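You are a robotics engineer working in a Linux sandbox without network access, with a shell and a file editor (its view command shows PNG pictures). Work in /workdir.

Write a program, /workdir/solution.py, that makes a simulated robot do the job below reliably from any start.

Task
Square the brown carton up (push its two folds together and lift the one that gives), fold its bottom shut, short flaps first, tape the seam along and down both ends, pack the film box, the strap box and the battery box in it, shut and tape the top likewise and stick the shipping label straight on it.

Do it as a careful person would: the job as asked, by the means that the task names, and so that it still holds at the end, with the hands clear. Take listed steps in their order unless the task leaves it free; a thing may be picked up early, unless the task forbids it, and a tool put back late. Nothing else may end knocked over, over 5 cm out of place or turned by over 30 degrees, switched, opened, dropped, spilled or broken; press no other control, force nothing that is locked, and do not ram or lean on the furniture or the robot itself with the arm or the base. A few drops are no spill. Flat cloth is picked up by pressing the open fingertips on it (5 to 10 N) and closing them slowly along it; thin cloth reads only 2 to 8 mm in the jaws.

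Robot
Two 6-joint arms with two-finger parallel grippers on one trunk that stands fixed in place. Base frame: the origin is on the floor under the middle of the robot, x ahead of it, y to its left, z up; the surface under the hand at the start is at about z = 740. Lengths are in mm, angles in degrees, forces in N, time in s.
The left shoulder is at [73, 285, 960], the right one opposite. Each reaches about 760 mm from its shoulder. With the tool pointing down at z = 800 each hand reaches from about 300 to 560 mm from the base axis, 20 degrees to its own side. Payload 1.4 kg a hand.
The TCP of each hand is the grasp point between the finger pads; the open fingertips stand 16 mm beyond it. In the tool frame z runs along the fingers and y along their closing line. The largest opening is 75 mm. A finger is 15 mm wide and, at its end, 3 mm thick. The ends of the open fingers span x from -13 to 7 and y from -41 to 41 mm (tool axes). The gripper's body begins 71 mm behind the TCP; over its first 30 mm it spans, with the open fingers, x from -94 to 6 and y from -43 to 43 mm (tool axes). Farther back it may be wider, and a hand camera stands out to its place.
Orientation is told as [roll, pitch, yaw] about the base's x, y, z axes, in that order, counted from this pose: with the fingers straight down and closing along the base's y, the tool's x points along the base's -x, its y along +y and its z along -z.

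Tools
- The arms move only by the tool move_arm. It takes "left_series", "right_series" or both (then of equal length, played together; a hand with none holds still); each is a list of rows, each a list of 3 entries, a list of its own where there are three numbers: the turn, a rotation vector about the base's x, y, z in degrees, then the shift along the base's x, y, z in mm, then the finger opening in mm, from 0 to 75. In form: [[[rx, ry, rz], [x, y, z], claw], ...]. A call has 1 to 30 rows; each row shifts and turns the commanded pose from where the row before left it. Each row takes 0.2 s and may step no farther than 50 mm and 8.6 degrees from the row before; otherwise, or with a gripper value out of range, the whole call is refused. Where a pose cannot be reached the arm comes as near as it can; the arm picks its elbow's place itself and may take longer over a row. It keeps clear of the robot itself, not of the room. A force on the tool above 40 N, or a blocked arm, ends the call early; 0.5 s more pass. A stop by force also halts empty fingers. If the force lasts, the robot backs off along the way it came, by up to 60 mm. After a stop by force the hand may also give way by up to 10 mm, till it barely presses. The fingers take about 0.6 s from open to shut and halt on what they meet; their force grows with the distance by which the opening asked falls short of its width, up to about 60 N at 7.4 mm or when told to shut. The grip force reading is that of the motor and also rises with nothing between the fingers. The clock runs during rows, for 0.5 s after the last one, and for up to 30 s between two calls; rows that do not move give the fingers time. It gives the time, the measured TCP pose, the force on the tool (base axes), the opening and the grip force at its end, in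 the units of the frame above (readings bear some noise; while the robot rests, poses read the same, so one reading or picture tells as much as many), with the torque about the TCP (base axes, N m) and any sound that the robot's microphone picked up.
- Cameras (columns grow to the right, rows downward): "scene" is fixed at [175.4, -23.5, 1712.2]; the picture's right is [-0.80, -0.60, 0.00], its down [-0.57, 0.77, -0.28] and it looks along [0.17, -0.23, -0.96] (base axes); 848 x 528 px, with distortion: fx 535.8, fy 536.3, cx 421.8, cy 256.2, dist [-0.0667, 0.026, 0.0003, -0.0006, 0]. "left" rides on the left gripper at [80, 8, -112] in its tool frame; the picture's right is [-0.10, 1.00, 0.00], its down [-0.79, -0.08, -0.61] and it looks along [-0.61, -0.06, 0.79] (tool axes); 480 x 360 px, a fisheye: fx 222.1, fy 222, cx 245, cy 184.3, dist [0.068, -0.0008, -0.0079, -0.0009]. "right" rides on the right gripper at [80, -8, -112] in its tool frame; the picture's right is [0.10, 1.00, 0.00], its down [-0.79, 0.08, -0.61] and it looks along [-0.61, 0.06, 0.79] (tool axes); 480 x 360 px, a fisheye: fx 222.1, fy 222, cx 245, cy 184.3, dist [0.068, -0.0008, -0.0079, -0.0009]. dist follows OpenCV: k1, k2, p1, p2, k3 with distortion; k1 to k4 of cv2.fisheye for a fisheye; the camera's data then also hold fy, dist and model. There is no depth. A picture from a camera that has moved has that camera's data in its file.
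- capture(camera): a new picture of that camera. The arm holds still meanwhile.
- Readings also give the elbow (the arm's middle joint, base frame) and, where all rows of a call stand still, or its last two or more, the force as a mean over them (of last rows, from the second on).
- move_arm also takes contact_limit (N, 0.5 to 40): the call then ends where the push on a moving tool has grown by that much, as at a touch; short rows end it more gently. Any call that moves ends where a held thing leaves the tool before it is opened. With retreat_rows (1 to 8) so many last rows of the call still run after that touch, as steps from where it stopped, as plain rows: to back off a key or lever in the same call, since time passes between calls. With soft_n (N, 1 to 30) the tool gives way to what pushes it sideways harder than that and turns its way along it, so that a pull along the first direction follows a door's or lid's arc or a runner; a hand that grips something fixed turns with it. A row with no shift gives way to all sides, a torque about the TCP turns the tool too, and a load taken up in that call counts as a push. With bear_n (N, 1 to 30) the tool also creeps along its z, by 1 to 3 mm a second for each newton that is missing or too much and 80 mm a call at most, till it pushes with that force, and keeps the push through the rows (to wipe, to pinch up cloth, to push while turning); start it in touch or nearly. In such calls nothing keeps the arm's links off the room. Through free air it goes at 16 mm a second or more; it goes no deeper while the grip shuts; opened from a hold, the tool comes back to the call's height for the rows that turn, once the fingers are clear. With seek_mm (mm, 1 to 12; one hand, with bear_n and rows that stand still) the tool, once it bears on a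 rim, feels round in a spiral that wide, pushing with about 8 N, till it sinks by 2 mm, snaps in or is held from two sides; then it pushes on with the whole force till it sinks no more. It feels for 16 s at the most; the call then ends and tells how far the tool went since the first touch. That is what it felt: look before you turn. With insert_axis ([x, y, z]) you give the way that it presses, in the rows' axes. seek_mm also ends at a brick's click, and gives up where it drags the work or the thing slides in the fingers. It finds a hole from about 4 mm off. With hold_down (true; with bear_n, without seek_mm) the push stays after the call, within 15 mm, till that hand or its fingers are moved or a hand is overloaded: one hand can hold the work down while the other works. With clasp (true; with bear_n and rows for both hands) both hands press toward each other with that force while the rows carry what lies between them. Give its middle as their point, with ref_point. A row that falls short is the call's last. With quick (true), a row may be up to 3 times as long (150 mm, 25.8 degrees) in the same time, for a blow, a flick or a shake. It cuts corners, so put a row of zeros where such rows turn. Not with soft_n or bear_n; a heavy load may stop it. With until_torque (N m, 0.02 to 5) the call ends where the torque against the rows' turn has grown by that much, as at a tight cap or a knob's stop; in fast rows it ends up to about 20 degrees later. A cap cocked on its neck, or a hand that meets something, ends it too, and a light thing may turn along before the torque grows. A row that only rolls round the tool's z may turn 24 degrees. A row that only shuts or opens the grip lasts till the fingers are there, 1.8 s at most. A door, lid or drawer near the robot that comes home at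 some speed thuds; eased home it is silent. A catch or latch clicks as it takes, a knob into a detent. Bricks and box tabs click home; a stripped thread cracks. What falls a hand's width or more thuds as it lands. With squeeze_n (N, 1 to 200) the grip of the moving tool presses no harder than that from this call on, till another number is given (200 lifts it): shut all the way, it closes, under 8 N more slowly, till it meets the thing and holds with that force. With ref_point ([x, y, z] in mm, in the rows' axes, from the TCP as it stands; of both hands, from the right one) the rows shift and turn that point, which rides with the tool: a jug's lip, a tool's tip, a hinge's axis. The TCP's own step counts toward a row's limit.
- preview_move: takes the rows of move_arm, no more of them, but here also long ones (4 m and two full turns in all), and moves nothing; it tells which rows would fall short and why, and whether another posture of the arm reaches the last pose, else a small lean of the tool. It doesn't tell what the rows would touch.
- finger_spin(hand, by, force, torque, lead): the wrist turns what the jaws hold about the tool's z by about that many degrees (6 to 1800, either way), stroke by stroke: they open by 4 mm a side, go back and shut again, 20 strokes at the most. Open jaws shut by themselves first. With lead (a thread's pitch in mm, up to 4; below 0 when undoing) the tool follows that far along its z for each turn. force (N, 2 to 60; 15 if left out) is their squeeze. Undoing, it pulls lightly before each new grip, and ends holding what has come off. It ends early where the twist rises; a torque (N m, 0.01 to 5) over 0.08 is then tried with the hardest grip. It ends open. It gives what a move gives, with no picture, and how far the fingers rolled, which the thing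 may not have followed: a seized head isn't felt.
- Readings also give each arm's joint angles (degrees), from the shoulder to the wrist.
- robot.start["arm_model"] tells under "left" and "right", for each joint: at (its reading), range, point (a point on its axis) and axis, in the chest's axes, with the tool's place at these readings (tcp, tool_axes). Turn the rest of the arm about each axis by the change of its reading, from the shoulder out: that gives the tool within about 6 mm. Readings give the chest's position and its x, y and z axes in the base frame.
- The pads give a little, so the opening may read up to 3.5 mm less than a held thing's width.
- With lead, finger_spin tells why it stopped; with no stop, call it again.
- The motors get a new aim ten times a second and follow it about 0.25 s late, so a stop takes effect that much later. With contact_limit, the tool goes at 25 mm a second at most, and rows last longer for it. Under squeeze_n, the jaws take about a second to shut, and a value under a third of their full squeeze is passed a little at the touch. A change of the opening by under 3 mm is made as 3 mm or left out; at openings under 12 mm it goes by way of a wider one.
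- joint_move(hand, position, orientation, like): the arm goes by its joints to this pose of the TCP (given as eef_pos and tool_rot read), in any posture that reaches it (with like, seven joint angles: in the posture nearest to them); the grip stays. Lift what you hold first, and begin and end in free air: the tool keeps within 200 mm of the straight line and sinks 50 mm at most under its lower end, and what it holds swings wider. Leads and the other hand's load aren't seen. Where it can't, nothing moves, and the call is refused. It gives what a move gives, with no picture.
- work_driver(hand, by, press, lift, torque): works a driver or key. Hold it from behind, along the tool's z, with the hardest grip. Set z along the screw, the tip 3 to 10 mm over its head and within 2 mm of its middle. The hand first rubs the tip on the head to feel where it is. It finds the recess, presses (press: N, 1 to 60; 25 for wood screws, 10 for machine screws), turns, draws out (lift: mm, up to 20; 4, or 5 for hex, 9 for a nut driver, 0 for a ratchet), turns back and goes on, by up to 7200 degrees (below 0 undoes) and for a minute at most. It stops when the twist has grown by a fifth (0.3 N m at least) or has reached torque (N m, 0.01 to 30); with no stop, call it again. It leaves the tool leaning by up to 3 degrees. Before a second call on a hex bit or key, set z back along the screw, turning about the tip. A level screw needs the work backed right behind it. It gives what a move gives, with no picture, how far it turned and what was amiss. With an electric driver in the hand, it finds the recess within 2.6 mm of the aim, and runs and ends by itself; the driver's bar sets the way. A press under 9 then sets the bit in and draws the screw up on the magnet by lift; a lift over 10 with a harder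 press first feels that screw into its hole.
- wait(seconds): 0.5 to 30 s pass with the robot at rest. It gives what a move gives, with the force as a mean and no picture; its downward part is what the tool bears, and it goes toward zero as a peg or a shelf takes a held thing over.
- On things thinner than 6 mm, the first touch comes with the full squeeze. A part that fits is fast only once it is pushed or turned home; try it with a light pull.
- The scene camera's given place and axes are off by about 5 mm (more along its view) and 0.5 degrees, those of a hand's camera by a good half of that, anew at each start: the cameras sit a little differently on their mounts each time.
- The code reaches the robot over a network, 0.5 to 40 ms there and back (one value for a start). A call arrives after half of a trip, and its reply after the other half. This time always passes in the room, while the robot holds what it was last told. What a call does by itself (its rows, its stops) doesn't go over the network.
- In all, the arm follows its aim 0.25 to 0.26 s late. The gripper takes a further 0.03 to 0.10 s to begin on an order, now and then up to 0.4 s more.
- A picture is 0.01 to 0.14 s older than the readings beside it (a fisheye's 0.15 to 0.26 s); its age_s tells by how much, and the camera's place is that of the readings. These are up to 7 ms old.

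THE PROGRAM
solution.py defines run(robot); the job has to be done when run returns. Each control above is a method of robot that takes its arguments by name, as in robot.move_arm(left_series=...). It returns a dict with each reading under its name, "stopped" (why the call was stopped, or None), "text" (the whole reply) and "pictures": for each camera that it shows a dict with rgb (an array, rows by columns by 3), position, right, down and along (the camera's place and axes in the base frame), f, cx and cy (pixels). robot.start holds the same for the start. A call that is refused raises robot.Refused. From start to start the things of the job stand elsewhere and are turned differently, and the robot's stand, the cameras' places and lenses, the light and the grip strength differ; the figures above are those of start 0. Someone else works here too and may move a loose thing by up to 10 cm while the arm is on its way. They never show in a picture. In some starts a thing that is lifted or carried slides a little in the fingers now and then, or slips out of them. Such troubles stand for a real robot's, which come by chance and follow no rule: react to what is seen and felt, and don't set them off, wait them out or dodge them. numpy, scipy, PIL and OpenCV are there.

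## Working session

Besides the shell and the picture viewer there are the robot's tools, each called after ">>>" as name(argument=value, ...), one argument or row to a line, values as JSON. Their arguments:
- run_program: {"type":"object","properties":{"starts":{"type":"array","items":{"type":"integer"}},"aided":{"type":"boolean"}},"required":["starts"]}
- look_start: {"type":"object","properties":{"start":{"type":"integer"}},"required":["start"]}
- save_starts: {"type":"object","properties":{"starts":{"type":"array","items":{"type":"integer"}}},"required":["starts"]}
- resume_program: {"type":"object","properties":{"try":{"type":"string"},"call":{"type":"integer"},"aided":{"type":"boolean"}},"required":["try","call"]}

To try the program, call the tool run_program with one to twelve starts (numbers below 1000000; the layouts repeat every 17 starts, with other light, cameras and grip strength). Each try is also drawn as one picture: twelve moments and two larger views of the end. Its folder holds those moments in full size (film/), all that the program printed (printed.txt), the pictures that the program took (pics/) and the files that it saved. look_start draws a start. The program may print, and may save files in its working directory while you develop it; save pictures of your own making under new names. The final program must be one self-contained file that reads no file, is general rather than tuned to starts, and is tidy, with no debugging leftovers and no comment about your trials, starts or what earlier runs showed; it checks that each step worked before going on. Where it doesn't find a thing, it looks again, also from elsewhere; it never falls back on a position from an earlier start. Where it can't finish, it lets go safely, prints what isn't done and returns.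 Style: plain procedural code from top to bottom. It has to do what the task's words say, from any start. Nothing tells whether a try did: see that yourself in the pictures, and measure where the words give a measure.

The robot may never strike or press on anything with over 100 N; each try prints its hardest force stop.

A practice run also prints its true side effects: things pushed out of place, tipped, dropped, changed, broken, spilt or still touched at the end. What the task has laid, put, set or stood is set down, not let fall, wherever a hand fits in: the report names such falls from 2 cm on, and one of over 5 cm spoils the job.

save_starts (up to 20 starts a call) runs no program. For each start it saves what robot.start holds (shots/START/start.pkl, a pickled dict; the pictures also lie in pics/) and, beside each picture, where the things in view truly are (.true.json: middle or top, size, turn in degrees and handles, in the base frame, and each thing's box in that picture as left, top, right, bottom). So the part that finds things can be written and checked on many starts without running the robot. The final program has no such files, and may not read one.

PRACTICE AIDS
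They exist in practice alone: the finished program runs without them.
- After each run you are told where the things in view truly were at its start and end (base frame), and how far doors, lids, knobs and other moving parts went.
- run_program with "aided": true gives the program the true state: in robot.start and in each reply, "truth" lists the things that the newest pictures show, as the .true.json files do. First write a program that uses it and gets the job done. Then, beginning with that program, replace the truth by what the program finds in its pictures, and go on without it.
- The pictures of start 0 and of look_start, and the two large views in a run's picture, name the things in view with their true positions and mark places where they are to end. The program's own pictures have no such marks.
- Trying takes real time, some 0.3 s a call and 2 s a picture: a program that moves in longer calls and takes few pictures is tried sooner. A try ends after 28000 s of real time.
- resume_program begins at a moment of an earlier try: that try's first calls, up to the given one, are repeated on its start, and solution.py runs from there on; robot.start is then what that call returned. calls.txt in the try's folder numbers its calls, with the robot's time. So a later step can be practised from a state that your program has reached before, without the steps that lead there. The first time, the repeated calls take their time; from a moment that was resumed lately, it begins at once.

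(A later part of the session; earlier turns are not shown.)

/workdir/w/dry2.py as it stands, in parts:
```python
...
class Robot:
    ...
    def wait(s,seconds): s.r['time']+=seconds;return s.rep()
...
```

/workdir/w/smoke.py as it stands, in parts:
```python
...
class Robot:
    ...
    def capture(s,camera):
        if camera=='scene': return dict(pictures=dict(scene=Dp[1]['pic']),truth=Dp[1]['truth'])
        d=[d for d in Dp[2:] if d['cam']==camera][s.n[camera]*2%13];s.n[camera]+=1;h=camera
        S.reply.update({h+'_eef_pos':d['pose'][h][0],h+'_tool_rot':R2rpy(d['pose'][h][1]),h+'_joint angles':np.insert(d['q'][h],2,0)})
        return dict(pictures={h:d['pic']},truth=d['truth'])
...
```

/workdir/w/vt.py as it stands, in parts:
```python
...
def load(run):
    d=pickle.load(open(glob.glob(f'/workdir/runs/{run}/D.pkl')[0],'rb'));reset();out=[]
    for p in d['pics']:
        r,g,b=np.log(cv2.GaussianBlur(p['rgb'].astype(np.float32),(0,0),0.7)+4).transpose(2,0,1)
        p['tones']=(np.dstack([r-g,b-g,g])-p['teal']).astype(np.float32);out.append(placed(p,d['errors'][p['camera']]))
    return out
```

```bash
cd /workdir/w; sed -n 520,1047p job.py
```

```text
    way = tip(frame_of(place, S.hinge + 2)(0, 75, up), rpy(0, -46, place[2] - 78), -down * UP, claw)
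    return eased('left', way, place[2] - 78)


def brace(place, push=0, out=0, up=0):
    """The shut left fingers against the left wall, where they take up the roller's push."""
    p = frame_of(place, S.hinge - 18)(0, 114 + out, up)
    return tip(p, rpy(0, -60, place[2] - 90), Rz(place[2]) @ vec(0, -push, 0), 0)


def roller_place():
    p, R = pose('right')
    return (p + R @ gun_point(138, -48) - frame_of(S.carton, S.hinge + 2)(0, 0, 0)) @ Rz(S.carton[2])


def unwound():
    return ' '.join(S.heard).count('rip')


def roll(*stages, braced=False):
    ways = dict(right=[at_roller(S.carton, *stage) for stage in stages])
    if braced:
        ways['left'] = [brace(S.carton, stage[3]) for stage in stages]
    move(speed=8, rest=1, **ways)
    print(' roller', I(roller_place()), I(S.reply['right_wrist_force']), width('right'), unwound(), 'left', I(lag('left')), round(np.linalg.norm(S.sent['right'][0] - read_pose('right')[0])))  # DEV


def roll_along_seam():
    """Rolls the tape on past the middle of the seam, and pulls it off against the blade."""
    check(roller_place()[2] > 0, 'the roller has missed the top')
    before = unwound()
    roll((35, 12.5, 90, 1, 6))
    shot('taped')  # DEV
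    check(unwound() > before + 1, 'the tape does not stick on the seam')
    check('snap' not in ' '.join(S.heard), 'the tape has torn')
    move(speed=12, right=[at_roller(S.carton, 35, 14, 118, 0, 3), at_roller(S.carton, 20, 60, 120), at_roller(S.carton, -150, 110, 105)])
    print('heard', S.heard)  # DEV


def tack_seam():
    """While the left hand holds the long flaps down, joins them with a first strip."""
    place, S.heard = S.carton, []
    approach(left=on_ridge(place, 75))
    weight = 62 / softness('left', on_ridge(place, 6), UP)
    move(speed=8, rest=2, left=[on_ridge(place, *stage) for stage in ((50,), (25, 5, 70), (6, weight, 62))])
    show('left'); shot('hold')  # DEV
    move(swing=True, right=at_roller(place, -150, 110, 105))
    move(speed=15, right=at_roller(place, -90, 30, 90))
    roll((-90, 12, 90, 0, 3), (-90, 12, 90, 0, 6.5))
    roll_along_seam()
    move(speed=12, left=[on_ridge(place, 8, 2, 62), on_ridge(place, 75)])


def lay_strip():
    """While the left hand backs the carton, tapes up its right end and on along the seam."""
    place, S.heard = S.carton, []
    approach(left=brace(place, 0, 30, 70))
    move(swing=True, right=at_roller(place, -190, 60, 100))
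    move(speed=15, left=brace(place, 0, 20), right=at_roller(place, -150, -40, 108))
    roll(*[(-126, -43, 108, push) for push in (0, 2, 3.5, 5, 6)], braced=True)
    roll((-126, -30, 106, 6, -1))
    z = -30 - roller_place()[2]
    roll((-126, z - 8, 104, 6, -1))
    check(unwound(), 'the tape does not stick on the wall')
    y = roller_place()[1]
    roll((y, z - 6, 102, 1, -1), (y + 1, z + 18, 97, 1, -1), (y + 7, z + 20, 95, 1, -1), braced=True)
    y += 7 + np.clip(y + 24 - roller_place()[1], -8, 20)
    roll((y, z + 20, 92, 1, -1), (y, 12, 90, 1, 3), (y, 12, 90, 1, 6.5))
    roll_along_seam()
    move(speed=15, left=[brace(place, 0, 20), brace(place, 0, 30, 70)])


def tape_end():
    if S.gun_astray:
        shift_gun(handy(S.gun_home))
    see_standing()
    take_gun()
    try:
        move(speed=15, right=[at_handle(S.things['tape gun'], 60), over_gun(S.things['tape gun'])])
        if S.flaps['near'] < 90:
            tack_seam()
        lay_strip()
    except Trouble:
        if np.linalg.norm(roller_place()) < 200:
            move(speed=12, left=shifted('left', 0), right=[at_roller(S.carton, roller_place()[1] - 15, 60, 105), at_roller(S.carton, -150, 110, 105)])
        raise
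    finally:
        put_gun_down()
    S.flaps.update(far=90, near=90)
    S.gun_astray = False


def pushers(place, half, lever, out=0, up=0):
    """A shut hand on the carton's far side and one on its near side, set to turn it clockwise."""
    Z, middle = Rz(place[2]), vec(*place[:2], S.hinge - 33 + up)
    arm = Z @ vec(half + out, -lever, 0)
    ways = [eased('left', tip(middle - arm, rpy(0, -52, place[2] / 9 - 66 - k) @ Rz(k - 45 - place[2] / 2), claw=0)) for k in range(0, 25, 2)]
    return dict(left=next((way for way in ways if off_trunk(way) > 15), ways[-1]),
                right=eased('right', at(middle + arm, Z @ DOWN, (7, 0, 16), claw=0)))


def turn_quarter(done, half, lever):
    """Turns the carton on by a quarter, from a yaw of about -done."""
    goal = S.work - (0, 0, done + 90)
    see_standing()
    if S.carton[2] - goal[2] > 35:
        start = S.carton + (0, 0, done)
        end = vec(*np.clip(goal, start - 25, start + 25)[:2], -90)
        approach(**pushers(start, half, lever, 25, 70))
        S.carton = (start + end) / 2 - (0, 0, done)
        way = [pushers(place, half, lever) for place in np.linspace(start, end, 7)]
        move(speed=12, rest=1, **together(pushers(start, half, lever, 25), *way))
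        show(); shot('spun')  # DEV
        move(speed=15, **together(pushers(end, half, lever, 25), pushers(end, half, lever, 25, 80)))
        S.carton = end - (0, 0, done)
        see_standing()
    check(S.carton[2] - goal[2] < 35, 'it has not turned')
    stand_at(goal)
    S.carton = S.carton + (0, 0, 2 * done)


# ------------------------------------------------------------------ moving it and turning it over
def clasp(h, middle, yaw, pitch, dip, half, push=0):
    """The shut fingers against the wall on their side, half a carton's breadth from its middle."""
    outside = Rz(yaw) @ vec(0, SIDE[h], 0)
    R = Rz(yaw) @ Ry(pitch) @ frame(vec(0, -SIDE[h] * cos(dip), -sin(dip)), x=(-1, 0, 0))
    return tip(middle + (half + 2) * outside, R, -push * outside, 0)


def carry_clasped(path, half=114):
    """Both hands clasp the carton and go through a row of middles, yaws and tilts."""
    def freedom(h, pitch, dip):
        return min(leeway(h, clasp(h, middle, yaw, pitch + tilt, dip, half + 10)) for middle, yaw, tilt in path)

    def both(middle, yaw, tilt, out=0, push=0):
        return {h: clasp(h, middle, yaw, pitch + tilt, dip, half + out, push) for h, (pitch, dip) in holding.items()}

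    postures = [(pitch, dip) for pitch in range(-90, 30, 5) for dip in (35, 45, 55)]
    holding = {h: max(postures, key=lambda posture: freedom(h, *posture)) for h in HANDS}
    print('clasp', holding, I([freedom(h, *holding[h]) for h in HANDS]))  # DEV
    (middle, yaw, tilt), (end, last_yaw, last_tilt) = path[0], path[-1]
    approach(**both(middle + 60 * UP, yaw, last_tilt / 6, 45))
    move(speed=15, **both(*path[0], 25))
    move(speed=8, rest=2, **together(both(*path[0]), both(*path[0], 0, 11)))
    pivot(path[0])  # DEV
    move(speed=10, turn=4, rest=4, **together(*[both(*stage, 0, 11) for stage in path[1:-1]]))
    pivot(path[-2])  # DEV
    move(speed=8, rest=1, **both(*path[-1], 0, 11))
    pivot(path[-1]); shot('carried')  # DEV
    move(speed=8, rest=1, **together(both(*path[-1], 0, 2), both(*path[-1], 25)))
    move(speed=20, **both(end + 50 * UP, last_yaw, last_tilt * 2 / 3, 60))


def astray(goal):
    return (abs(S.carton - goal) > (24, 24, 10)).any()


def slide_to(goal, z):
    """Slides the carton to a goal at which it stands lengthwise or crosswise, holding it at height z."""
    places = np.linspace(S.carton, goal, 4)
    carry_clasped([(vec(x, y, z), yaw - goal[2], 0) for x, y, yaw in places], 79 if goal[2] % 180 else 114)
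    S.carton = goal


def stand_at(goal):
    if astray(goal):
        slide_to(goal, S.hinge - 45)
        see_standing()
        check(not astray(goal), 'it has not come along')


def back_to_work_place():
    see_standing()
    stand_at(S.work)


def tilt_over(goal, height, nearer, depth):
    """Lifts the carton by a point at that height and nearer than its middle, so that it swings onto its far side,
    which is depth beyond the middle, and sets it down at the goal."""
    start, end = vec(*frame_of(S.carton)(-nearer, 0, 0)[:2], TABLE + height), vec(*goal[:2], TABLE + nearer + depth)
    top = TABLE + np.hypot(height, nearer + depth) + 15
    carry_clasped([(start, S.carton[2], 0), (vec(*start[:2], top), S.carton[2], 34),
                   (vec(*end[:2], top), 0, 60), (end + (5, 0, -2), 0, 70)])
    S.carton = goal


def lies_on_side():
    """On its side, the half-shut carton shows a plain wall from above: no tape and no opening."""
    see_carton({'lying': lying_carton(90, 55)})
    pic, wall = take('scene'), frame_of(S.carton, 898)(block(range(-110, 41, 2), range(-98, 99, 2), (0,)))
    tones = sample(pic['tones'], project(pic, wall.reshape(76, 99, 3)))
    steps = np.linalg.norm([tones[3:, 3:] - tones[:-3, :-3], tones[3:, :-3] - tones[:-3, 3:]], axis=3).max(0)
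    print('   plain', (steps > 0.2).mean().round(3))  # DEV
    if (steps > 0.2).mean() < 0.065:
        return True
    S.carton = S.carton - (35, 0, 0)
    see_standing()
    return False


def lying_place():
    return vec(max(S.work[0] + 15, 430), S.work[1], 0)


def lay_on_side():
    if not lies_on_side():
        stand_at(S.work)
        tilt_over(lying_place(), 129, 38, 79)
        check(lies_on_side(), 'it has fallen back')


def set_upright():
    S.hinge, S.flaps = 846, dict(far=0, near=0, short=0)
    lying = lies_on_side()
    if lying and astray(lying_place()):
        slide_to(lying_place(), TABLE + 70)
        lying = lies_on_side()
    if lying:
        tilt_over(S.work, 79, 25, 55)
        check(not lies_on_side(), 'it has fallen back')
    S.height = 1010
    stand_at(S.work)


def work_place(wanted=(430, -180)):
    """Where, near the wanted place, the carton can stand and turn freely, with both hands reaching it."""
    def merit(place):
        ways = [('left', at_short_flap('left', place, -25, 55, 25)), ('left', at_short_flap('left', place, 22, -34, 8)),
                ('left', at_long_flap(place, 1, 0)), ('right', at_roller(place, -150, -40, 108)),
                ('left', clasp('left', vec(*place[:2], 792), 0, 0, 50, 124))]
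        reach = min(leeway(h, way) for h, way in ways)
        lying = frame_of(place, TABLE)(block(np.linspace(-125, 100, 6), (-114, 114), (0,)))
        return min(room(vec(*place[:2], TABLE)[None]) - 145, room(lying) - 20, reach, 10) - np.hypot(*(place[:2] - wanted)) / 12

    return max((vec(x, y, 0) for x in range(400, 451, 10) for y in range(-180, -330, -10) if S.edge + 90 < x < max(S.edge + 245, 401)), key=merit)


# ------------------------------------------------------------------ packing
def at_box(name, place, lean=0, off=0, roll=0, up=0, claw=None):
    """A hand across a box, its camera toward the box's yaw. With lean its fingers point away from there."""
    u = Rz(place[2])[:, 0]
    p = vec(*place[:2], TABLE + BOXES[name][1][2] - 3 + up) + off * u
    return at(p, turned(u * roll) @ frame(-UP * cos(lean) - u * sin(lean), x=u), claw=claw)


def access(h, name, place, *how):
    """The leeway of a hand at a box and on its way up from there."""
    least = leeway(h, at_box(name, place, *how), name)
    if least < 3:
        return least - 50
    low = at_box(name, place, *how, 60)
    return min(least, *[leeway(h, at(*between(low, raised(h, low), t)), name) for t in (0, 0.25, 0.5)])


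def packing_grip(name, place):
    """The best upright grip of the right hand, as the carton needs it: its leeway, the turn of the box's yaw, and how."""
    off = 22 * (name == 'battery box')
    return max((min(access('right', name, place + (0, 0, turn), 0, off, roll), 30) - abs(roll) / 3, turn, (0, off, roll))
               for turn in (0, 180) for roll in (-12, 0, 12))


def relay(name):
    """A hand, a grip and a free spot with which a box gets into the reach of the packing grip."""
    size, place = BOXES[name][1], S.things[name]
    outline = block(np.linspace(-0.5, 0.5, 5) * size[0], np.linspace(-0.5, 0.5, 3) * size[1], (0,))
    spots = [vec(x, y, yaw) for x in range(int(max(S.edge + 60, 270)), int(S.edge + 330), 30) for y in range(-480, 181, 30)
             for yaw in range(0, 180, 30) if 250 < np.hypot(x - 60, y + 300) < 545]
    spots = [(packing_grip(name, p)[0], p) for p in spots if room(frame_of(p, TABLE)(outline), handled=name) > 22]
    spots = sorted(spots, key=lambda t: -t[0])[:150]
    plans = []
    for h in HANDS:
        grips = [(min(access(h, name, place + (0, 0, turn), lean, off, roll), 25) - abs(lean) / 10 - off / 10 - abs(roll) / 3, turn, lean, off, roll)
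                 for turn in (0, 180) for lean in (-30, -15, 0, 15, 30, 40, 50) for off in (0, size[0] / 2 - 18) for roll in (-20, -10, 0, 10, 20)]
        for taking, turn, lean, off, roll in sorted(grips)[-2:]:
            for again, goal in spots if taking > -20 else ():
                for end in (0, 180):
                    merit = min(taking + 5, again, access(h, name, goal + (0, 0, end), lean, off, 0))
                    plans.append((min(merit, 25) - np.linalg.norm((goal - place)[:2]) / 100, h, turn, (lean, off, roll), goal + (0, 0, end)))
    return max(plans, key=lambda plan: plan[0], default=(-99, None, None, None, None))


def pick_box(h, name, turn, how):
    def way(up, claw=None):
        return at_box(name, S.things[name] + (0, 0, turn), *how, up, claw)

    breadth = BOXES[name][1][1]
    travel(**{h: way(70, 75)})
    check(still_there(h, name), 'the %s has moved' % name)
    move(speed=15, rest=1, **{h: [way(35), way(0)]})
    show(h)  # DEV
    grip(3, **{h: breadth - 12})
    check(holds(h, breadth - 6, breadth + 6), 'the %s is not in the fingers' % name)
    S.load[h] = (1.5, vec(0, 0, 15))
    move(speed=15, rest=1, **{h: way(50)})
    show(h)  # DEV


def set_box_down(h, name, goal, lean, off, roll=0):
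    def way(up):
        return at_box(name, goal, lean, off, roll, up)

    travel(**{h: way(50)})
    move(speed=12, **{h: way(10)})
    S.load[h] = None
    move(speed=6, rest=1, **{h: way(0)})
    grip(2, **{h: 75})
    move(speed=20, **{h: way(60)})
    S.things[name] = goal


def berth(name):
    """A box's place in the carton and the height of its underside. The two long boxes lie side by side
    on the floor and the small one across them, all clear of the short flaps' sweep."""
    x, turn, floor = {'film box': (39, 90, 748), 'strap box': (-39, 90, 748), 'battery box': (-11, 0, 788)}[name]
    return vec(*frame_of(S.carton)(x, 0, 0)[:2], S.carton[2] + turn), floor


def put_in(name):
    size, W, Z = BOXES[name][1], frame_of(S.carton), Rz(S.carton[2])
    top = berth(name)[1] + size[2]
    if name == 'battery box':
        ways = [at(W(x, 2, z), Z @ DOWN) for x, z in ((-38, 975), (-38, 845), (-33, top + 10), (-33, top - 3))]
    else:
        side = 1 if name == 'film box' else -1
        stages = (0, -12, 975, 0), (18, -12, 880, 6), (30, -8, 838, 10), (33, -3, 820, 10), (33, -3, top + 15, 10), (33, -3, top + 3, 10)
        ways = [at(W(side * x, y, z), Z @ Ry(-side * roll) @ rpy(0, 0, 90)) for x, y, z, roll in stages]
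    ways[0] = eased('right', ways[0])
    approach(right=ways[0])
    move(speed=10, right=ways[1:-1])
    S.load['right'] = None
    move(speed=6, rest=1, right=ways[-1])
    show('right'); shot('in')  # DEV
    check(lag('right')[2] < 16, 'the %s does not go down' % name)
    grip(2, right=size[1] + 8)
    move(speed=15, right=ways[-2::-1])


def is_packed(name):
    travel(right=eased('right', at(frame_of(S.carton)(0, -12, 1010), rpy(0, 0, S.carton[2] + 90))))
    pic, (place, floor) = glance('right'), berth(name)
    found, quality = locate(pic, box_shape(name, floor), place, 40, 18)
    versus(name, found, quality, pic); print('   berth', I(place))  # DEV
    return quality > 0.4


def fetch_box(names):
    """Takes whichever of these boxes is the handiest in the packing grip, and tells its name and how it was taken.
    A box that is out of that grip's reach is brought nearer first; a carton that is in the way is slid aside."""
    for _ in range(4):
        find(*names)
        (merit, turn, how), name = max((packing_grip(name, S.things[name]), name) for name in names)
        if merit >= 8:
            print(' direct', name, round(merit), turn, how)  # DEV
            pick_box('right', name, turn, how)
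            return name, turn, how
        (merit, h, turn, how, goal), name = max(((relay(name), name) for name in names), key=lambda plan: plan[0][0])
        print(' relay', name, round(merit), h, turn, how, goal)  # DEV
        aside = work_place((400, -320))
        if merit < 10 and astray(aside):
            stand_at(aside)
        else:
            check(merit > -15, 'the %s is out of reach' % name)
            pick_box(h, name, turn, how)
            set_box_down(h, name, goal, *how[:2])
    raise Trouble('no box can be brought into reach')


def pack(*names):
    see_standing()
    if not (S.fetched and is_packed(S.fetched)):
        name, turn, how = fetch_box([name for name in names if name in S.things])
        S.fetched = name
        try:
            put_in(name)
        except Trouble:
            if holds('right', BOXES[name][1][1] - 6, BOXES[name][1][1] + 6):
                set_box_down('right', name, S.things[name] + (0, 0, turn), *how)
            raise
        check(is_packed(name), 'the %s is not to be seen in the carton' % name)
    del S.things[S.fetched]
    S.fetched, S.work = None, work_place()


# ------------------------------------------------------------------ the label, and tidying up
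def at_label(place, z, roll, along, up, slope, claw=None):
    """The left fingers above and below a label that lies at place and height z, so far along it."""
    return tip(frame_of(place, z)(along, 0, up), rpy(0, slope - 90, place[2]) @ Rz(roll), claw=claw)


def label_goal():
    return vec(*frame_of(S.carton)(32, 0, 0)[:2], S.carton[2] - 90)


def fetch_label():
    """Pinches the end of the label that stands out of the feeder and peels it off."""
    def way(roll, slope, along, up, claw=None):
        return at_label(S.things['label'], 815, roll, along, up, slope, claw)

    def merit(how):
        taking = [leeway('left', way(*how, along, up), 'label') for along, up in ((-42, 0), (-120, 45))]
        return min(*taking, leeway('left', at_label(label_goal(), 848, how[0], -38, 12, 20)), 15) - how[1] / 5

    find('label')
    how = max(((roll, slope) for roll in (90, -90) for slope in (15, 22, 30, 38)), key=merit)
    print('label', how, round(merit(how)))  # DEV
    travel(left=way(*how, -95, 45, 40))
    check(still_there('left', 'label'), 'the label has moved')
    move(speed=10, rest=2, left=[way(*how, -75, 6), way(*how, -42, 0)])
    show('left'); shot('label', 130, c=vec(*S.things['label'][:2], 815))  # DEV
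    grip(3, left=0)
    move(speed=8, left=[way(*how, -80, 10), way(*how, -120, 45)])
    move(speed=15, left=way(*how, -120, 140))
    show('left')  # DEV
    park()
    check(spot(take('scene'), 'label', S.things['label'], 12, 6)[1] < 0.5, 'it is still on the feeder')
    S.label_roll = how[0]


def see_label(near, rise, slope):
    """Looks along the label from the right hand. Its left end is so high above the carton."""
    travel(right=eased('right', at(frame_of(S.carton)(32, -70, 1010), rpy(0, 0, S.carton[2] + 90), claw=75)))
    sheet = np.array([(x * cos(slope), y, 846 + rise - (x + 57) * sin(slope)) for x in (-57, 57) for y in (-38, 38)])
    pic = glance('right')
    place, quality = locate(pic, [('white', [sheet])], near, 40, 24)
    versus('label', place, quality, pic); print('   goal', I(near)); crop(pic, vec(*near[:2], 850), 130, 'lab', overlay(pic, [('white', [sheet])], place))  # DEV
    check(quality > 0.3, 'the label is not to be seen')
    return place


def lay_label():
    """Lowers the label on the carton, pins its free end with the right hand and draws the left one off."""
    def way(along, up):
        return at_label(aim, 848, S.label_roll, along, up, 20)

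    see_standing()
    aim = goal = label_goal()
    approach(left=way(-38, 65))
    seen = see_label(goal, 74, 20)
    if abs(goal[2] - seen[2]) > 3 or abs(goal[0] - seen[0]) > 6:
        aim = goal + (goal - seen) * (1, 0, 0.8)
    move(speed=6, rest=1, left=[way(-32, 35), way(-38, 12)])
    pin, R = frame_of(goal, 848)(35, 0, 0), rpy(0, -15, 20)
    travel(right=tip(pin + 40 * UP, R, claw=0))
    move(speed=8, rest=2, right=[tip(pin, R), tip(pin, R, -5 * UP)])
    S.label_roll, off = None, [way(-83, 20), way(-100, 85)]
    grip(3, left=14)
    move(speed=8, left=off[0])
    move(speed=20, left=off[1])
    show('right'); shot('laid', 130)  # DEV
    move(speed=12, right=[tip(pin, R), tip(pin + 40 * UP, R)])


def press_label():
    see_standing()
    place, R = see_label(label_goal(), 0, 0), rpy(0, -15, 20)
    travel(right=tip(frame_of(place, 890)(0, 0, 0), R, claw=0))
    for along, across in ((0, 0), (-42, 22), (-42, -22), (42, -22), (42, 22)):
        p = frame_of(place, 848)(along, across, 0)
        move(speed=12, rest=1, right=[tip(p + 20 * UP, R), tip(p, R), tip(p, R, -5 * UP)])
        move(speed=12, right=[tip(p, R), tip(p + 20 * UP, R)])
    check((abs(see_label(place, 0, 0) - label_goal()) < (15, 40, 8)).all(), 'it lies askew')


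def straighten_gun():
    shift_gun(S.gun_home)


# ------------------------------------------------------------------ the job
def shutting(end):
    return [('fold the short %s flaps' % end, fold_short_flaps),
            ('fold the far %s flap' % end, fold_long_flap, 'far', 1),
            ('fold the near %s flap' % end, fold_long_flap, 'near', -1),
            ('tape one end of the %s' % end, tape_end),
            ('turn the carton crosswise', turn_quarter, 0, 79, 88),
            ('turn its other end to the tape gun', turn_quarter, 90, 114, 54),
            ('tape the other end of the %s' % end, tape_end)]


STEPS = [('calibrate the cameras', survey),
         ('find the things', find_things),
         ('square the carton up', square_up),
         ('stand it bottom up', stand_up),
         *shutting('bottom'),
         ('lay the carton on its side', lay_on_side),
         ('set it upright', set_upright),
         ('pack the first long box', pack, 'film box', 'strap box'),
         ('pack the second long box', pack, 'film box', 'strap box'),
         ('pack the battery box', pack, 'battery box'),
         ('slide the carton to where it can be shut', back_to_work_place),
         *shutting('top'),
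         ('put the tape gun straight', straighten_gun),
         ('take the label', fetch_label),
         ('lay it on the carton', lay_label),
         ('press it down straight', press_label)]


def let_go():
    """Opens the hands that are down at the work, draws them back and parks the arms."""
    for _ in range(3):
        with suppress(Trouble, S.robot.Refused):
            for h in HANDS:
                S.load[h] = None
                if S.aim[h][0][2] < S.height - 5 and not (h == 'left' and S.label_roll):
                    move(rest=2, options=dict(squeeze_n=200), **{h: shifted(h, 0, min(width(h) + 20, 75))})
                    move(speed=15, **{h: eased(h, shifted(h, 15 * UP - 45 * S.aim[h][1][:, 2]))})
            return park()


def run(robot):
    start_arms(robot)
    S.teal, S.things, S.carton = {}, {}, vec(430, -160, 0)
    S.fetched, S.label_roll, S.gun_astray = None, None, True
    for number, (what, step, *arguments) in enumerate(STEPS):
        if skip(number): continue  # DEV
        for attempt in range(4):
            try:
                step(*arguments)
                break
            except (Trouble, robot.Refused) as trouble:
                print('Trying to %s: %s.' % (what, trouble))
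                let_go()
                if D.once: return  # DEV
        else:
            print('Not done: %s.' % '; '.join(step[0] for step in STEPS[number:]))
            return
    park()
    if D.last < 27: return  # DEV
    print('The carton is packed, taped and labelled.')
```

```bash
cd /workdir/w; cat dbg.py; cat sum.py; cat st.sh; cat t35.py; ls ../runs | tail -30
```

```text
"""development hooks: logging against the truth, pictures, saved states for resuming"""
from see import *
import pickle,os,sys,time
np.set_printoptions(precision=1,suppress=True,linewidth=200)
ST='/workdir/w/st3/';os.makedirs(ST,exist_ok=True)
class D: once=False;first=0;last=99;calls=0;k=0;truth={};dry=False;shots=True;robot=None;key=None;pics=[]
def I(a): return '['+' '.join(str(int(round(x))) for x in a)+']'
class Counted:
    def __init__(s,r): s.r=r;s.start=r.start;s.Refused=r.Refused
    def __getattr__(s,n):
        def call(**k):
            D.calls+=1;r=getattr(s.r,n)(**k)
            if n=='capture' and 'truth' in r: D.truth={t['name']:t for t in r['truth']}
            return r
        return call
def begin(job,robot,last=99,shots=True,once=False):
    D.once=once
    sys.stdout=open('log.txt','w',buffering=1)
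    D.first,D.last,D.calls,D.k,D.state,D.shots,D.pics=0,last,0,0,None,shots,[];S.keep=lambda p:D.pics.append({k:v for k,v in p.items() if k!='tones'}|dict(truth=D.truth,call=D.calls,teal=S.teal[p['camera']]))
    r=robot.start
    if r['time']>0:
        key=np.array([r['time'],r['left_eef_pos'][0],r['right_eef_pos'][1]])
        d,_,f=min((np.abs((np.array([float(x) for x in f[:-4].split('_')])-key)*[2,1,1]).max(),-os.path.getmtime(ST+f),f) for f in os.listdir(ST))
        assert d<3,('no state',d)
        D.first,D.calls,D.state=pickle.load(open(ST+f,'rb'))
    try: job.run(Counted(robot))
    finally:
        if not D.dry: pickle.dump(dict(pics=D.pics,errors=S.errors),open('D.pkl','wb'))
        print('END t',S.reply['time'],'calls',D.calls)
def skip(n):
    if n<D.first or n>D.last+1: return True
    if n==D.first and D.state: S.__dict__.update(D.state)
    r=S.reply
    if not D.dry: pickle.dump((n,D.calls,{k:v for k,v in S.__dict__.items() if k not in('robot','reply','keep')}),open(ST+'%s_%s_%s.pkl'%(r['time'],r['left_eef_pos'][0],r['right_eef_pos'][1]),'wb'))
    print('== step',n,'call',D.calls,'t',r['time']);return n>D.last
def show(*hs):
    for h in hs or HANDS:
        p,R=pose(h);a=S.aim[h]
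        print(f" {h[0]} tip{I(p+16*R[:,2])} err{I(p+16*R[:,2]-a[0]-16*a[1][:,2])}{I(turn_of(R@a[1].T))} F{I(S.reply[h+'_wrist_force'])} w{width(h)}")
def crop(pic,c,r,name,im=None):
    u,v=project(pic,c);k=int(r*pic['f']/np.linalg.norm(c-pic['position']))
    im=cv2.getRectSubPix(np.ascontiguousarray(pic['rgb'][:,:,::-1]) if im is None else im,(2*k,2*k),(float(u),float(v)))
    D.k+=1;cv2.imwrite(f's{D.k:02d}_{name}.png',cv2.resize(im,(400,400),interpolation=cv2.INTER_CUBIC))
def ang():
    s=''
    for n,t in sorted(D.truth.items()):
        if 'now' in t and abs(t['now'])>1: s+=' '+''.join(w[:2] for w in n.split()[2:])+f"={t['now']:.0f}"
    t=D.truth.get('brown carton');return s+(f" {I(t['centre'])} {t['yaw']} {t['tilt']}" if t else '')
def shot(name,r=250,cam='scene',c=None):
    if D.dry or not D.shots: return
    pic=take(cam);print('   ',name,ang())
    if cam=='scene': crop(pic,vec(*S.carton[:2],850) if c is None else c,r,name)
    else: D.k+=1;cv2.imwrite(f's{D.k:02d}_{name}.png',cv2.resize(pic['rgb'][:,:,::-1],(400,300),interpolation=cv2.INTER_AREA))
def overlay(pic,shape,place,im=None,col=(0,255,255)):
    im=pic['rgb'][:,:,::-1].copy() if im is None else im
    for c,solids in shape:
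        for s in solids: cv2.polylines(im,[cv2.convexHull((project(pic,frame_of(place)(s))*16).astype(np.int32))],True,col,1,cv2.LINE_AA,4)
    return im
def versus(name,place,quality,pic,key=None,shapes=None):
    if place is None: print('  see',name,'nothing');return
    t=D.truth.get({'label':'shipping label','tape gun':'red tape gun'}.get(name,name))
    if name=='carton':
        tr=ang()
        if D.shots and key!=0: crop(pic,vec(*place[:2],850),250,'see',overlay(pic,shapes[key],place))
    else: tr=f"true {I(t.get('centre',t.get('top')))} {t['yaw']}" if t else ''
    print(f"  see {name} {pic['camera']} {I(place)} q{quality:.2f} {key if key is not None else ''}",tr)

def pivot(stage):
    if D.dry or not D.shots: return
    take('scene');t=D.truth.get('brown carton');w=D.truth.get('brown carton back wall');o=''
    if t and w:
        a,b=vec(*t['centre']),vec(*w['centre']);u=unit(b-a);v=np.cross(u,Rz(stage[1])[:,1]);v=-v
        o=f"theta {atan(u[2],-u[0]):.0f} mid {I((a+b)/2)} grip "+' '.join(I([(fingertips(h)-(a+b)/2)@k for k in (u,v)]) for h in HANDS)
    print('  P',I(stage[0]),stage[2],o,'Fy',I([S.reply[h+'_wrist_force'][1] for h in HANDS]))
"""sum.py RUNPREFIX : compact troubles per run"""
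import sys,glob,re,os
for d in sorted(glob.glob('/workdir/runs/'+sys.argv[1]+'*')):
    f=d+'/log.txt'
    if not os.path.exists(f): f=d+'/printed.txt'
    o=[];s=''
    for l in open(f):
        l=l.strip()
        if l.startswith('== step'): w=l.split();s=w[2]+'@'+w[4];continue
        m=None
        if l.startswith('Trying'):
            m='!'+l.split(': ',1)[1][:-1]
            if f.endswith('printed.txt'): m=l[10:-1]
            if 'an arm was stopped' in m and s: m=None
        elif l.startswith('STOP'):
            m=('L' if 'left hand' in l else 'R')+('-slip' if 'held thing' in l else '-blocked' if 'blocked' in l else '-body' if "robot's body" in l else '-reach' if 'out of reach' in l else l[4:40])
            if s.startswith('3@') and m=='R-slip' or s.startswith('2@') and m=='R-blocked': m=None
        elif l.startswith('Not done'): m='FAILED'
        elif l.startswith('The carton is'): m='DONE';s=''
        elif l.startswith('Traceback'): m='CRASH'
        if m:
            m=m.replace('the ','').replace(' is ',' ').replace(' has ',' ')
            if o and o[-1][:2]==[s,m]: o[-1][2]+=1
            else: o.append([s,m,1])
    k=int(d.split('start')[-1]);t='';last=None
    for s,m,n in o: t+=(f' [{s}]' if s!=last and s else '')+' '+m+(f'x{n}' if n>1 else '');last=s
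    print(f'{k}(L{k%17}):{t}')
#!/bin/bash
# st.sh RUN FROM TO : log of these steps
awk -v a=$2 -v b=${3:-$2} '/^== step/{s=$3} s>=a&&s<=b' /workdir/runs/$1*/log.txt | sed -E 's/np.float64//g; s/ (ba|fr|le|ri)wa=[-0-9]+//g; s/(ba|fr|le|ri)bofl/\1B/g; s/(ba|fr|le|ri)tofl/\1T/g; s/Trying to [^:]*: /! /; s/ see carton//' | grep -v -E "${X:-zzz}" | cut -c1-${W:-120} | head -${N:-40}
import job,dbg
from job import *
def rel(tag):
    take('scene');t=D.truth.get('red tape gun');p,R=pose('right')
    print(tag,'w',width('right'),'gf',S.reply['right_grasp_force'],t and (I((vec(*t['centre'])-p)@R),t['yaw'],t.get('tilt')),'F',I(S.reply['right_wrist_force']))
def test():
    S.hinge=917;S.carton=vec(410,-212,3)
    for k in range(3):
        take_gun()
        move(speed=15, right=[at_handle(S.things['tape gun'], 60), over_gun(S.things['tape gun'])]);rel('up')
        wait(11)
        goal=at_roller(S.carton,-190,60,100)
        if k==0:
            a,b=ik('right',*S.aim['right'][:2])[0],ik('right',*goal[:2])[0];print(I(a),I(b))
            for t in (.2,.4,.6,.8,1): move(swing=True,right=at(*fk('right',a+(b-a)*t)));rel(t)
        else: move(swing=True,right=goal);rel('swung')
        wait(3);rel('later')
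        put_gun_down()
def run(robot):
    job.STEPS[2:]=[('test',test)];dbg.begin(job,robot,99,True,True)
092_start37
092_start38
093_start35
094_start51
094_start52
094_start53
094_start54
094_start55
097_start56
097_start57
097_start58
097_start68
097_start69
097_start70
098_start58
099_start59
099_start60
099_start61
099_start62
099_start63
099_start64
099_start65
099_start66
099_start67
099_start73
099_start74
099_start87
100_start57
100_start73
100_start74
```

```bash
cd /workdir/w; python3 sum.py 099
```

```text
59(L8): [13@319] !strap box not in fingers [18@448] !it jamsx3 DONE
60(L9): [0@0] !carton moved [13@355] R-reach DONE
61(L10): [0@0] !carton moved [7@207] !carton moved [12@416] L-blockedx2 [14@495] !film box not in fingers L-reach [16@620] L-blocked [24@840] !tape gun movedx4 FAILED
62(L11): [10@268] !tape does not stick on wall DONE
63(L12): [13@343] !strap box moved DONE
64(L13): [16@400] L-blocked [18@445] !it jamsx4 FAILED
65(L14): [0@0] !carton moved [15@406] R-bodyx4 FAILED
66(L15): [7@172] !tape gun lies askew [13@364] !strap box not in fingers [22@618] !it not turned [25@704] !label movedx4 FAILED
67(L16): [9@219] !it not turned [15@400] !battery box not in fingers [20@542] !tape does not stick on seam [23@650] !tape does not stick on seam DONE
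73(L5): [14@347] R-slipx3 [23@643] R-slip !tape gun slipped out !tape gun movedx3 FAILED
74(L6): [7@169] R-reach [10@245] R-slip !tape gun slipped out !tape gun moved !tape gun nowhere to be seenx2 FAILED
87(L2): [16@422] L-blockedx2 DONE
```

```bash
cd /workdir/runs; for s in 73 74 57; do echo "--- $s"; awk '/^== step 2/{f=1} f' 100_start$s/log.txt | cut -c1-170 | head -40; done; ls 100_start73 100_start73/film; head -c 1500 100_start73/calls.txt
```

```text
--- 73
== step 2 call 53 t 84.5
  see tape gun right [417 -617 11] q0.82  true [414 -616 769] 10.0
 r tip[364 -644 752] err[-1 0 -2][0 0 0] F[0 0 4] w22.0
up w 21.7 gf 51.8 ('[54 -20 16]', 10.0, 1) F [-1 0 -8]
[-58 34 84 57 79 114] [-40 -10 100 23 48 -2]
0.2 w 21.7 gf 52.2 ('[56 -21 14]', 37.0, 19) F [6 -9 -4]
0.4 w 21.7 gf 52.1 ('[59 -21 12]', 63.0, 39) F [5 -7 0]
0.6 w 21.7 gf 52.0 ('[60 -19 12]', 82.0, 59) F [4 -6 0]
0.8 w 21.7 gf 52.0 ('[61 -17 11]', 94.0, 77) F [4 -6 0]
1 w 21.7 gf 52.4 ('[60 -16 11]', 85.0, 91) F [3 -4 1]
later w 21.7 gf 51.9 ('[60 -16 11]', 84.0, 91) F [3 -4 0]
  see tape gun right [415 -615 11] q0.83  true [413 -614 769] 10.0
 r tip[362 -643 753] err[-2 -1 0][0 0 0] F[0 0 5] w21.7
STOP row 7 (right hand): the held thing left the tool
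Trying to test: an arm was stopped on its way.
END t 159.8 calls 95
--- 74
== step 2 call 53 t 85.9
  see tape gun right [410 -611 11] q0.81  true [414 -616 769] 10.0
 r tip[358 -637 751] err[0 2 -2][0 0 0] F[-1 -3 4] w22.0
up w 22.0 gf 55.0 ('[47 -10 43]', 10.0, 14) F [-2 0 -7]
[-60 33 86 54 76 109] [-42 -10 99 21 44 -7]
0.2 w 22.0 gf 55.2 ('[43 -11 43]', 31.0, 21) F [4 -8 -2]
0.4 w 22.0 gf 55.0 ('[41 -14 43]', 52.0, 42) F [5 -8 -2]
0.6 w 22.0 gf 55.3 ('[40 -19 44]', 67.0, 66) F [3 -5 -1]
0.8 w 22.0 gf 55.1 ('[41 -23 43]', 71.0, 88) F [3 -5 0]
1 w 22.0 gf 55.1 ('[46 -26 42]', 33.0, 106) F [4 -5 1]
later w 22.0 gf 54.8 ('[46 -25 42]', 33.0, 106) F [2 -3 0]
STOP ["right hand out of reach, approached as far as the arm can: row 1 (row 1: the arm can't take that pose from this posture; short by 0.0 mm and 3.0 degrees)"]
Trying to test: an arm was stopped on its way.
END t 146.7 calls 85
--- 57
== step 2 call 53 t 85.2
  see tape gun right [408 -612 11] q0.85  true [414 -616 769] 10.0
 r tip[355 -638 751] err[-1 1 -2][0 0 -1] F[1 -1 4] w21.8
up w 21.8 gf 55.4 ('[61 -15 19]', 9.0, 0) F [0 0 -8]
[-60 32 87 53 76 109] [-42 -11 99 20 44 -7]
0.2 w 21.8 gf 55.3 ('[58 -11 18]', 37.0, 19) F [3 -8 -3]
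0.4 w 21.8 gf 54.9 ('[55 -14 18]', 62.0, 39) F [4 -6 -2]
0.6 w 21.8 gf 54.4 ('[54 -16 19]', 81.0, 59) F [3 -7 1]
0.8 w 21.8 gf 54.7 ('[54 -20 18]', 94.0, 77) F [3 -5 1]
1 w 21.8 gf 55.1 ('[57 -21 18]', 84.0, 92) F [3 -4 2]
later w 21.8 gf 55.1 ('[57 -20 18]', 84.0, 91) F [4 -4 1]
  see tape gun right [405 -612 11] q0.84  true [412 -615 769] 10.0
 r tip[351 -639 751] err[-2 0 -2][-1 0 0] F[1 0 4] w21.8
up w 21.8 gf 55.0 ('[64 -14 18]', 10.0, 0) F [0 0 -8]
swung w 21.8 gf 55.1 ('[59 -22 17]', 88.0, 91) F [2 -5 1]
later w 21.8 gf 54.7 ('[59 -21 17]', 88.0, 91) F [3 -4 0]
  see tape gun right [402 -610 10] q0.83  true [409 -614 769] 10.0
 r tip[346 -637 749] err[-4 -1 -5][-1 1 -1] F[0 0 3] w21.8
up w 21.8 gf 55.0 ('[65 -14 16]', 9.0, 0) F [1 1 -7]
swung w 21.8 gf 54.8 ('[60 -21 16]', 88.0, 91) F [3 -4 1]
later w 21.8 gf 54.7 ('[62 -21 15]', 88.0, 91) F [3 -4 0]
The carton is packed, taped and labelled.
END t 244.6 calls 122
100_start73:
D.pkl
calls.txt
film
film.png
log.txt
pics
printed.txt
solution.py

100_start73/film:
00_0s.png
01_12s.png
02_31s.png
03_44s.png
04_64s.png
05_83s.png
06_90s.png
07_111s.png
08_117s.png
09_120s.png
10_141s.png
11_160s.png
1 0.8 s move_arm
2 5.0 s move_arm
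3 5.0 s capture
4 5.2 s capture
5 11.7 s move_arm
6 13.5 s move_arm
7 14.4 s move_arm
8 15.5 s move_arm
9 15.5 s capture
10 16.5 s move_arm
11 19.8 s move_arm
12 20.9 s move_arm
13 20.9 s capture
14 23.5 s move_arm
15 24.4 s move_arm
16 25.5 s move_arm
17 25.5 s capture
18 26.5 s move_arm
19 29.6 s move_arm
20 30.3 s move_arm
21 31.4 s move_arm
22 31.4 s capture
23 32.2 s move_arm
24 35.9 s move_arm
25 37.0 s move_arm
26 37.1 s capture
27 43.6 s move_arm
28 45.9 s move_arm
29 51.3 s move_arm
30 52.2 s move_arm
31 53.3 s move_arm
32 53.3 s capture
33 54.3 s move_arm
34 58.4 s move_arm
35 59.1 s move_arm
36 60.2 s move_arm
37 60.3 s capture
38 61.0 s move_arm
39 64.1 s move_arm
40 65.3 s move_arm
41 65.3 s capture
42 70.2 s move_arm
43 71.0 s move_arm
44 72.1 s move_arm
45 72.1 s capture
46 72.8 s move_arm
47 75.3 s move_arm
48 76.5 s move_arm
49 76.5 s capture
50 82.8 s move_arm
51 82.8 s capture
52 84.5 s move_arm
53 84.6 s capture
54 88.6 s move_arm
55 90.5 s move_arm
56 91.6 s move_arm
57 91.6 s capture
58 94.2 s move_arm
59 96.2 s move_arm
60 97.5 s move_arm
61 99.8 s move_arm
62 99.8 s capture
63 111.4 s wait
64 113.2 s move_arm
65 113.2 s capture
66 115.0 s move_arm
67 115.0 s capture
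68 116.8 s move_arm
69 116.8 s capture
70 118.6 s move_arm
71 118.6 s capture
72 120.3 s move_arm
73 120.4 s capture
74 123.9 s wait
75 124.0 s capture
76 130.3 s move_arm
77 132.7 s move_arm
78 133.8 s move_arm
79 135.3 s move_arm
80 137.0 s move_arm
81 13
```

```bash
cd /workdir/w; cat > t36.py <<'X'
import pickle,glob,numpy as np,sys
for d in sorted(glob.glob('/workdir/runs/09[79]*')+glob.glob('/workdir/runs/094*')):
    try: D=pickle.load(open(d+'/D.pkl','rb'))
    except Exception as e: print(d,e);continue
    o=[]
    for p in D['pics']:
        t=p['truth'].get('red tape gun')
        if p['camera']=='scene' and t and 800<t['centre'][2]<950: o.append(f"{p['call']}:{t['centre'][2]:.0f}/{t.get('tilt')}")
    print(d[-11:],' '.join(o))
X
python3 t36.py
```

```text
094_start51 189:885/1 191:885/1 258:886/0
094_start52 174:882/1 176:883/1 244:891/1
094_start53 
094_start54 174:889/0 176:889/0 243:886/0 489:886/1 491:887/1 558:888/0
094_start55 183:893/1 185:893/0 252:892/1 513:893/1 515:893/1 582:894/1
097_start56 214:887/1 216:888/0 284:888/1
097_start57 186:888/0 188:888/0 256:889/0
097_start58 184:894/1 186:894/1 253:895/0 533:893/0 535:893/0 602:896/1
097_start68 186:886/1 188:886/1 256:886/1
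097_start69 226:884/0 228:884/1 332:885/1
097_start70 179:884/1 181:885/1 249:885/1
099_start59 188:891/0 190:891/0 256:889/1 555:888/0 557:888/0 625:890/1
099_start60 225:892/0 227:893/0 293:894/0 554:894/0 556:894/0 624:892/0
099_start61 236:882/1 238:882/1 287:881/1 289:881/1 375:880/1 753:884/1 755:884/1 824:892/0
099_start62 212:889/0 214:889/0 281:838/23 324:888/0 598:890/0 600:890/0 667:887/0
099_start63 185:888/0 187:889/0 272:888/0 588:888/1 590:889/1 656:889/1
099_start64 175:885/1 177:885/1 244:880/1
099_start65 230:894/0 232:894/0 299:894/0
099_start66 214:891/0 216:891/0 301:893/1 574:891/1 576:891/1 672:890/0
099_start67 174:886/3 176:886/3 272:890/0 558:888/0 560:888/0 592:887/0 594:887/0 662:889/0 708:889/0
099_start73 192:888/0 194:889/0 262:888/0 587:888/1 589:888/1 656:887/1
099_start74 186:887/0 188:888/0 258:853/15
099_start87 181:885/1 183:886/1 250:882/1 541:883/0 543:884/0 611:884/1
```

```bash
cd /workdir/w; N=14 W=200 ./st.sh 097_start68 10; echo; N=14 W=200 ./st.sh 099_start74 10; echo; N=14 W=200 ./st.sh 099_start73 23; echo;  N=30 W=200 ./st.sh 099_start62 10; sed -n 252,262p ../runs/097_start68/calls.txt
```

```text
== step 10 call 243 t 525.8
  scene [399 -278 2] q0.88 standing  [484 -282 866] 92.0 90
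  see tape gun right [360 -662 11] q0.82  true [364 -664 769] 11.0
 r tip[307 -690 753] err[-2 0 -1][-1 0 0] F[-1 0 4] w21.9
STOP row 1 (right hand): the held thing left the tool
! the tape gun has slipped out.
  see tape gun scene [268 -680 105] q0.37  true [273 -688 767] 122.0
  see tape gun right [574 -260 37] q0.28  true [273 -688 767] 122.0
  see tape gun left [262 -672 106] q0.44  true [273 -688 767] 122.0
  see tape gun right [574 -258 37] q0.28  true [273 -688 767] 122.0
  see tape gun right [586 -278 82] q0.29  
  see tape gun left [548 26 123] q0.00  true [273 -688 767] 122.0
UNREACH right [ 292. -715. 1070.] [ -61.   50.   13.  117.   90. -168.]
UNREACH right [ 292. -715.  879.] [ -61.   42.   68.   71.   90. -168.]

== step 10 call 245 t 535.2
  scene [410 -212 5] q0.91 standing  [494 -213 866] 95.0 90
  see tape gun right [417 -616 12] q0.76  true [423 -620 769] 11.0
 r tip[364 -642 751] err[-1 2 -2][0 0 0] F[0 0 4] w22.0
STOP row 8 (right hand): the held thing left the tool
! the tape gun has slipped out.
  see tape gun scene [384 -504 58] q0.22  
  see tape gun right [384 -501 57] q0.21  true [389 -507 767] 78.0
  see tape gun left [568 -374 -107] q0.34  
  see tape gun right [384 -501 57] q0.20  true [389 -507 767] 78.0
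  see tape gun right [636 -130 -162] q0.35  true [389 -507 767] 78.0
  see tape gun left [496 -226 -81] q0.25  
UNREACH right [ 678.  -98. 1070.] [ 18.  38.  62.  28.  90. 179.]
UNREACH right [678. -98. 879.] [ 18.  75.  13.  94.  90. 179.]

== step 23 call 643 t 1379.1
  scene [416 -180 3] q0.89 standing  [492 -174 792] -87.0 90
  see tape gun right [421 -611 12] q0.83  true [416 -611 769] 12.0
 r tip[369 -641 753] err[-1 -1 0][-1 0 0] F[0 0 4] w21.7
STOP row 7 (right hand): the held thing left the tool
! the tape gun has slipped out.
  see tape gun scene [322 -578 110] q0.36  true [317 -580 767] 128.0
  see tape gun right [320 -574 109] q0.26  true [317 -580 767] 128.0
  see tape gun left [316 -570 114] q0.44  true [317 -580 767] 128.0
  see tape gun right [319 -574 109] q0.26  true [317 -580 767] 128.0
  see tape gun right [510 -118 -124] q0.17  
  see tape gun left [506 -266 100] q0.33  true [317 -580 767] 128.0
UNREACH right [ 352. -609. 1010.] [ -44.   14.   84.   71.   91. -156.]
UNREACH right [ 352. -609.  879.] [ -44.   31.   87.   68.   91. -157.]

== step 10 call 268 t 592.5
  scene [421 -185 5] q0.92 standing  [502 -183 866] 95.0 90
  see tape gun right [458 -507 19] q0.65  true [458 -509 769] 19.0
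 r tip[408 -541 752] err[-2 0 -2][0 0 0] F[-2 -2 5] w21.8
 roller [-32 -52 -32] [6 -4 -3] 21.8 0 left [-3 -20 18] 28
 roller [-28 -50 -16] [0 -1 -9] 21.8 0 left [-3 -20 18] 42
 roller [-27 -50 -9] [1 -2 -8] 21.8 0 left [-3 -20 18] 42
! the tape does not stick on the wall.
  see tape gun scene [476 -517 19] q0.77  
  see tape gun right [480 -518 18] q0.46  true [479 -520 769] 18.0
  see tape gun scene [465 -510 14] q0.77  
  scene [356 -164 43] q0.92 standing  [419 -115 866] 133.0 90
  see tape gun right [468 -510 13] q0.61  true [469 -513 769] 12.0
 r tip[417 -541 753] err[0 -2 -1][-1 0 -1] F[0 -2 4] w21.8
 roller [-2 -119 -43] [8 -8 -3] 21.8 1 left [1 1 -1] 60
 roller [0 -122 -24] [4 -5 -8] 21.8 2 left [1 1 -2] 56
 roller [0 -123 -10] [4 -5 -7] 21.8 3 left [1 1 -2] 56
 roller [4 -107 23] [5 -4 0] 21.8 3 left [-2 -1 -4] 24
 roller [-1 -92 16] [-1 -3 10] 21.8 4 left [-2 -1 -4] 31
 roller [2 40 18] [4 -3 6] 21.8 7 left [-2 0 -4] 21
    taped  baB=90 frB=90 frT=2 leB=90 riB=91 [418 -115 866] 135.0 90
heard ['heard: rip', 'heard: rip', 'heard: rip', 'heard: rip', 'heard: rip, rip, rip', 'heard: snap']
252 540.9 s move_arm
253 547.6 s move_arm
254 550.9 s move_arm
255 552.4 s move_arm
256 552.4 s capture
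257 558.6 s move_arm
258 560.7 s move_arm
259 562.1 s move_arm
260 562.8 s joint_move
261 563.5 s joint_move
262 566.8 s move_arm
```

```bash
cd /workdir/w; grep -h "STOP" ../runs/099_start73/log.txt | cut -c1-100; cat > ../solution.py <<'X'
import numpy as np
def run(robot):
    print(robot.start['text'][:900])
    for k in range(6):
        r=robot.capture(camera='scene' if k%2==0 else 'right')
        print(r.get('time'),[(t['name'],t.get('centre'),t.get('yaw'),t.get('tilt')) for t in r['truth'] if t['name'] in('red tape gun','brown carton')])
        if k%2: r=robot.wait(seconds=0.5);print(r['right_width'],r['right_grasp_force'],r['right_eef_pos'],r['right_wrist_force'],[l for l in r['text'].split('\n') if 'heard' in l])
X
```

```text
STOP row 6 (right hand): the held thing left the tool
STOP row 5 (right hand): the held thing left the tool
STOP row 6 (right hand): the held thing left the tool
STOP row 7 (right hand): the held thing left the tool
```

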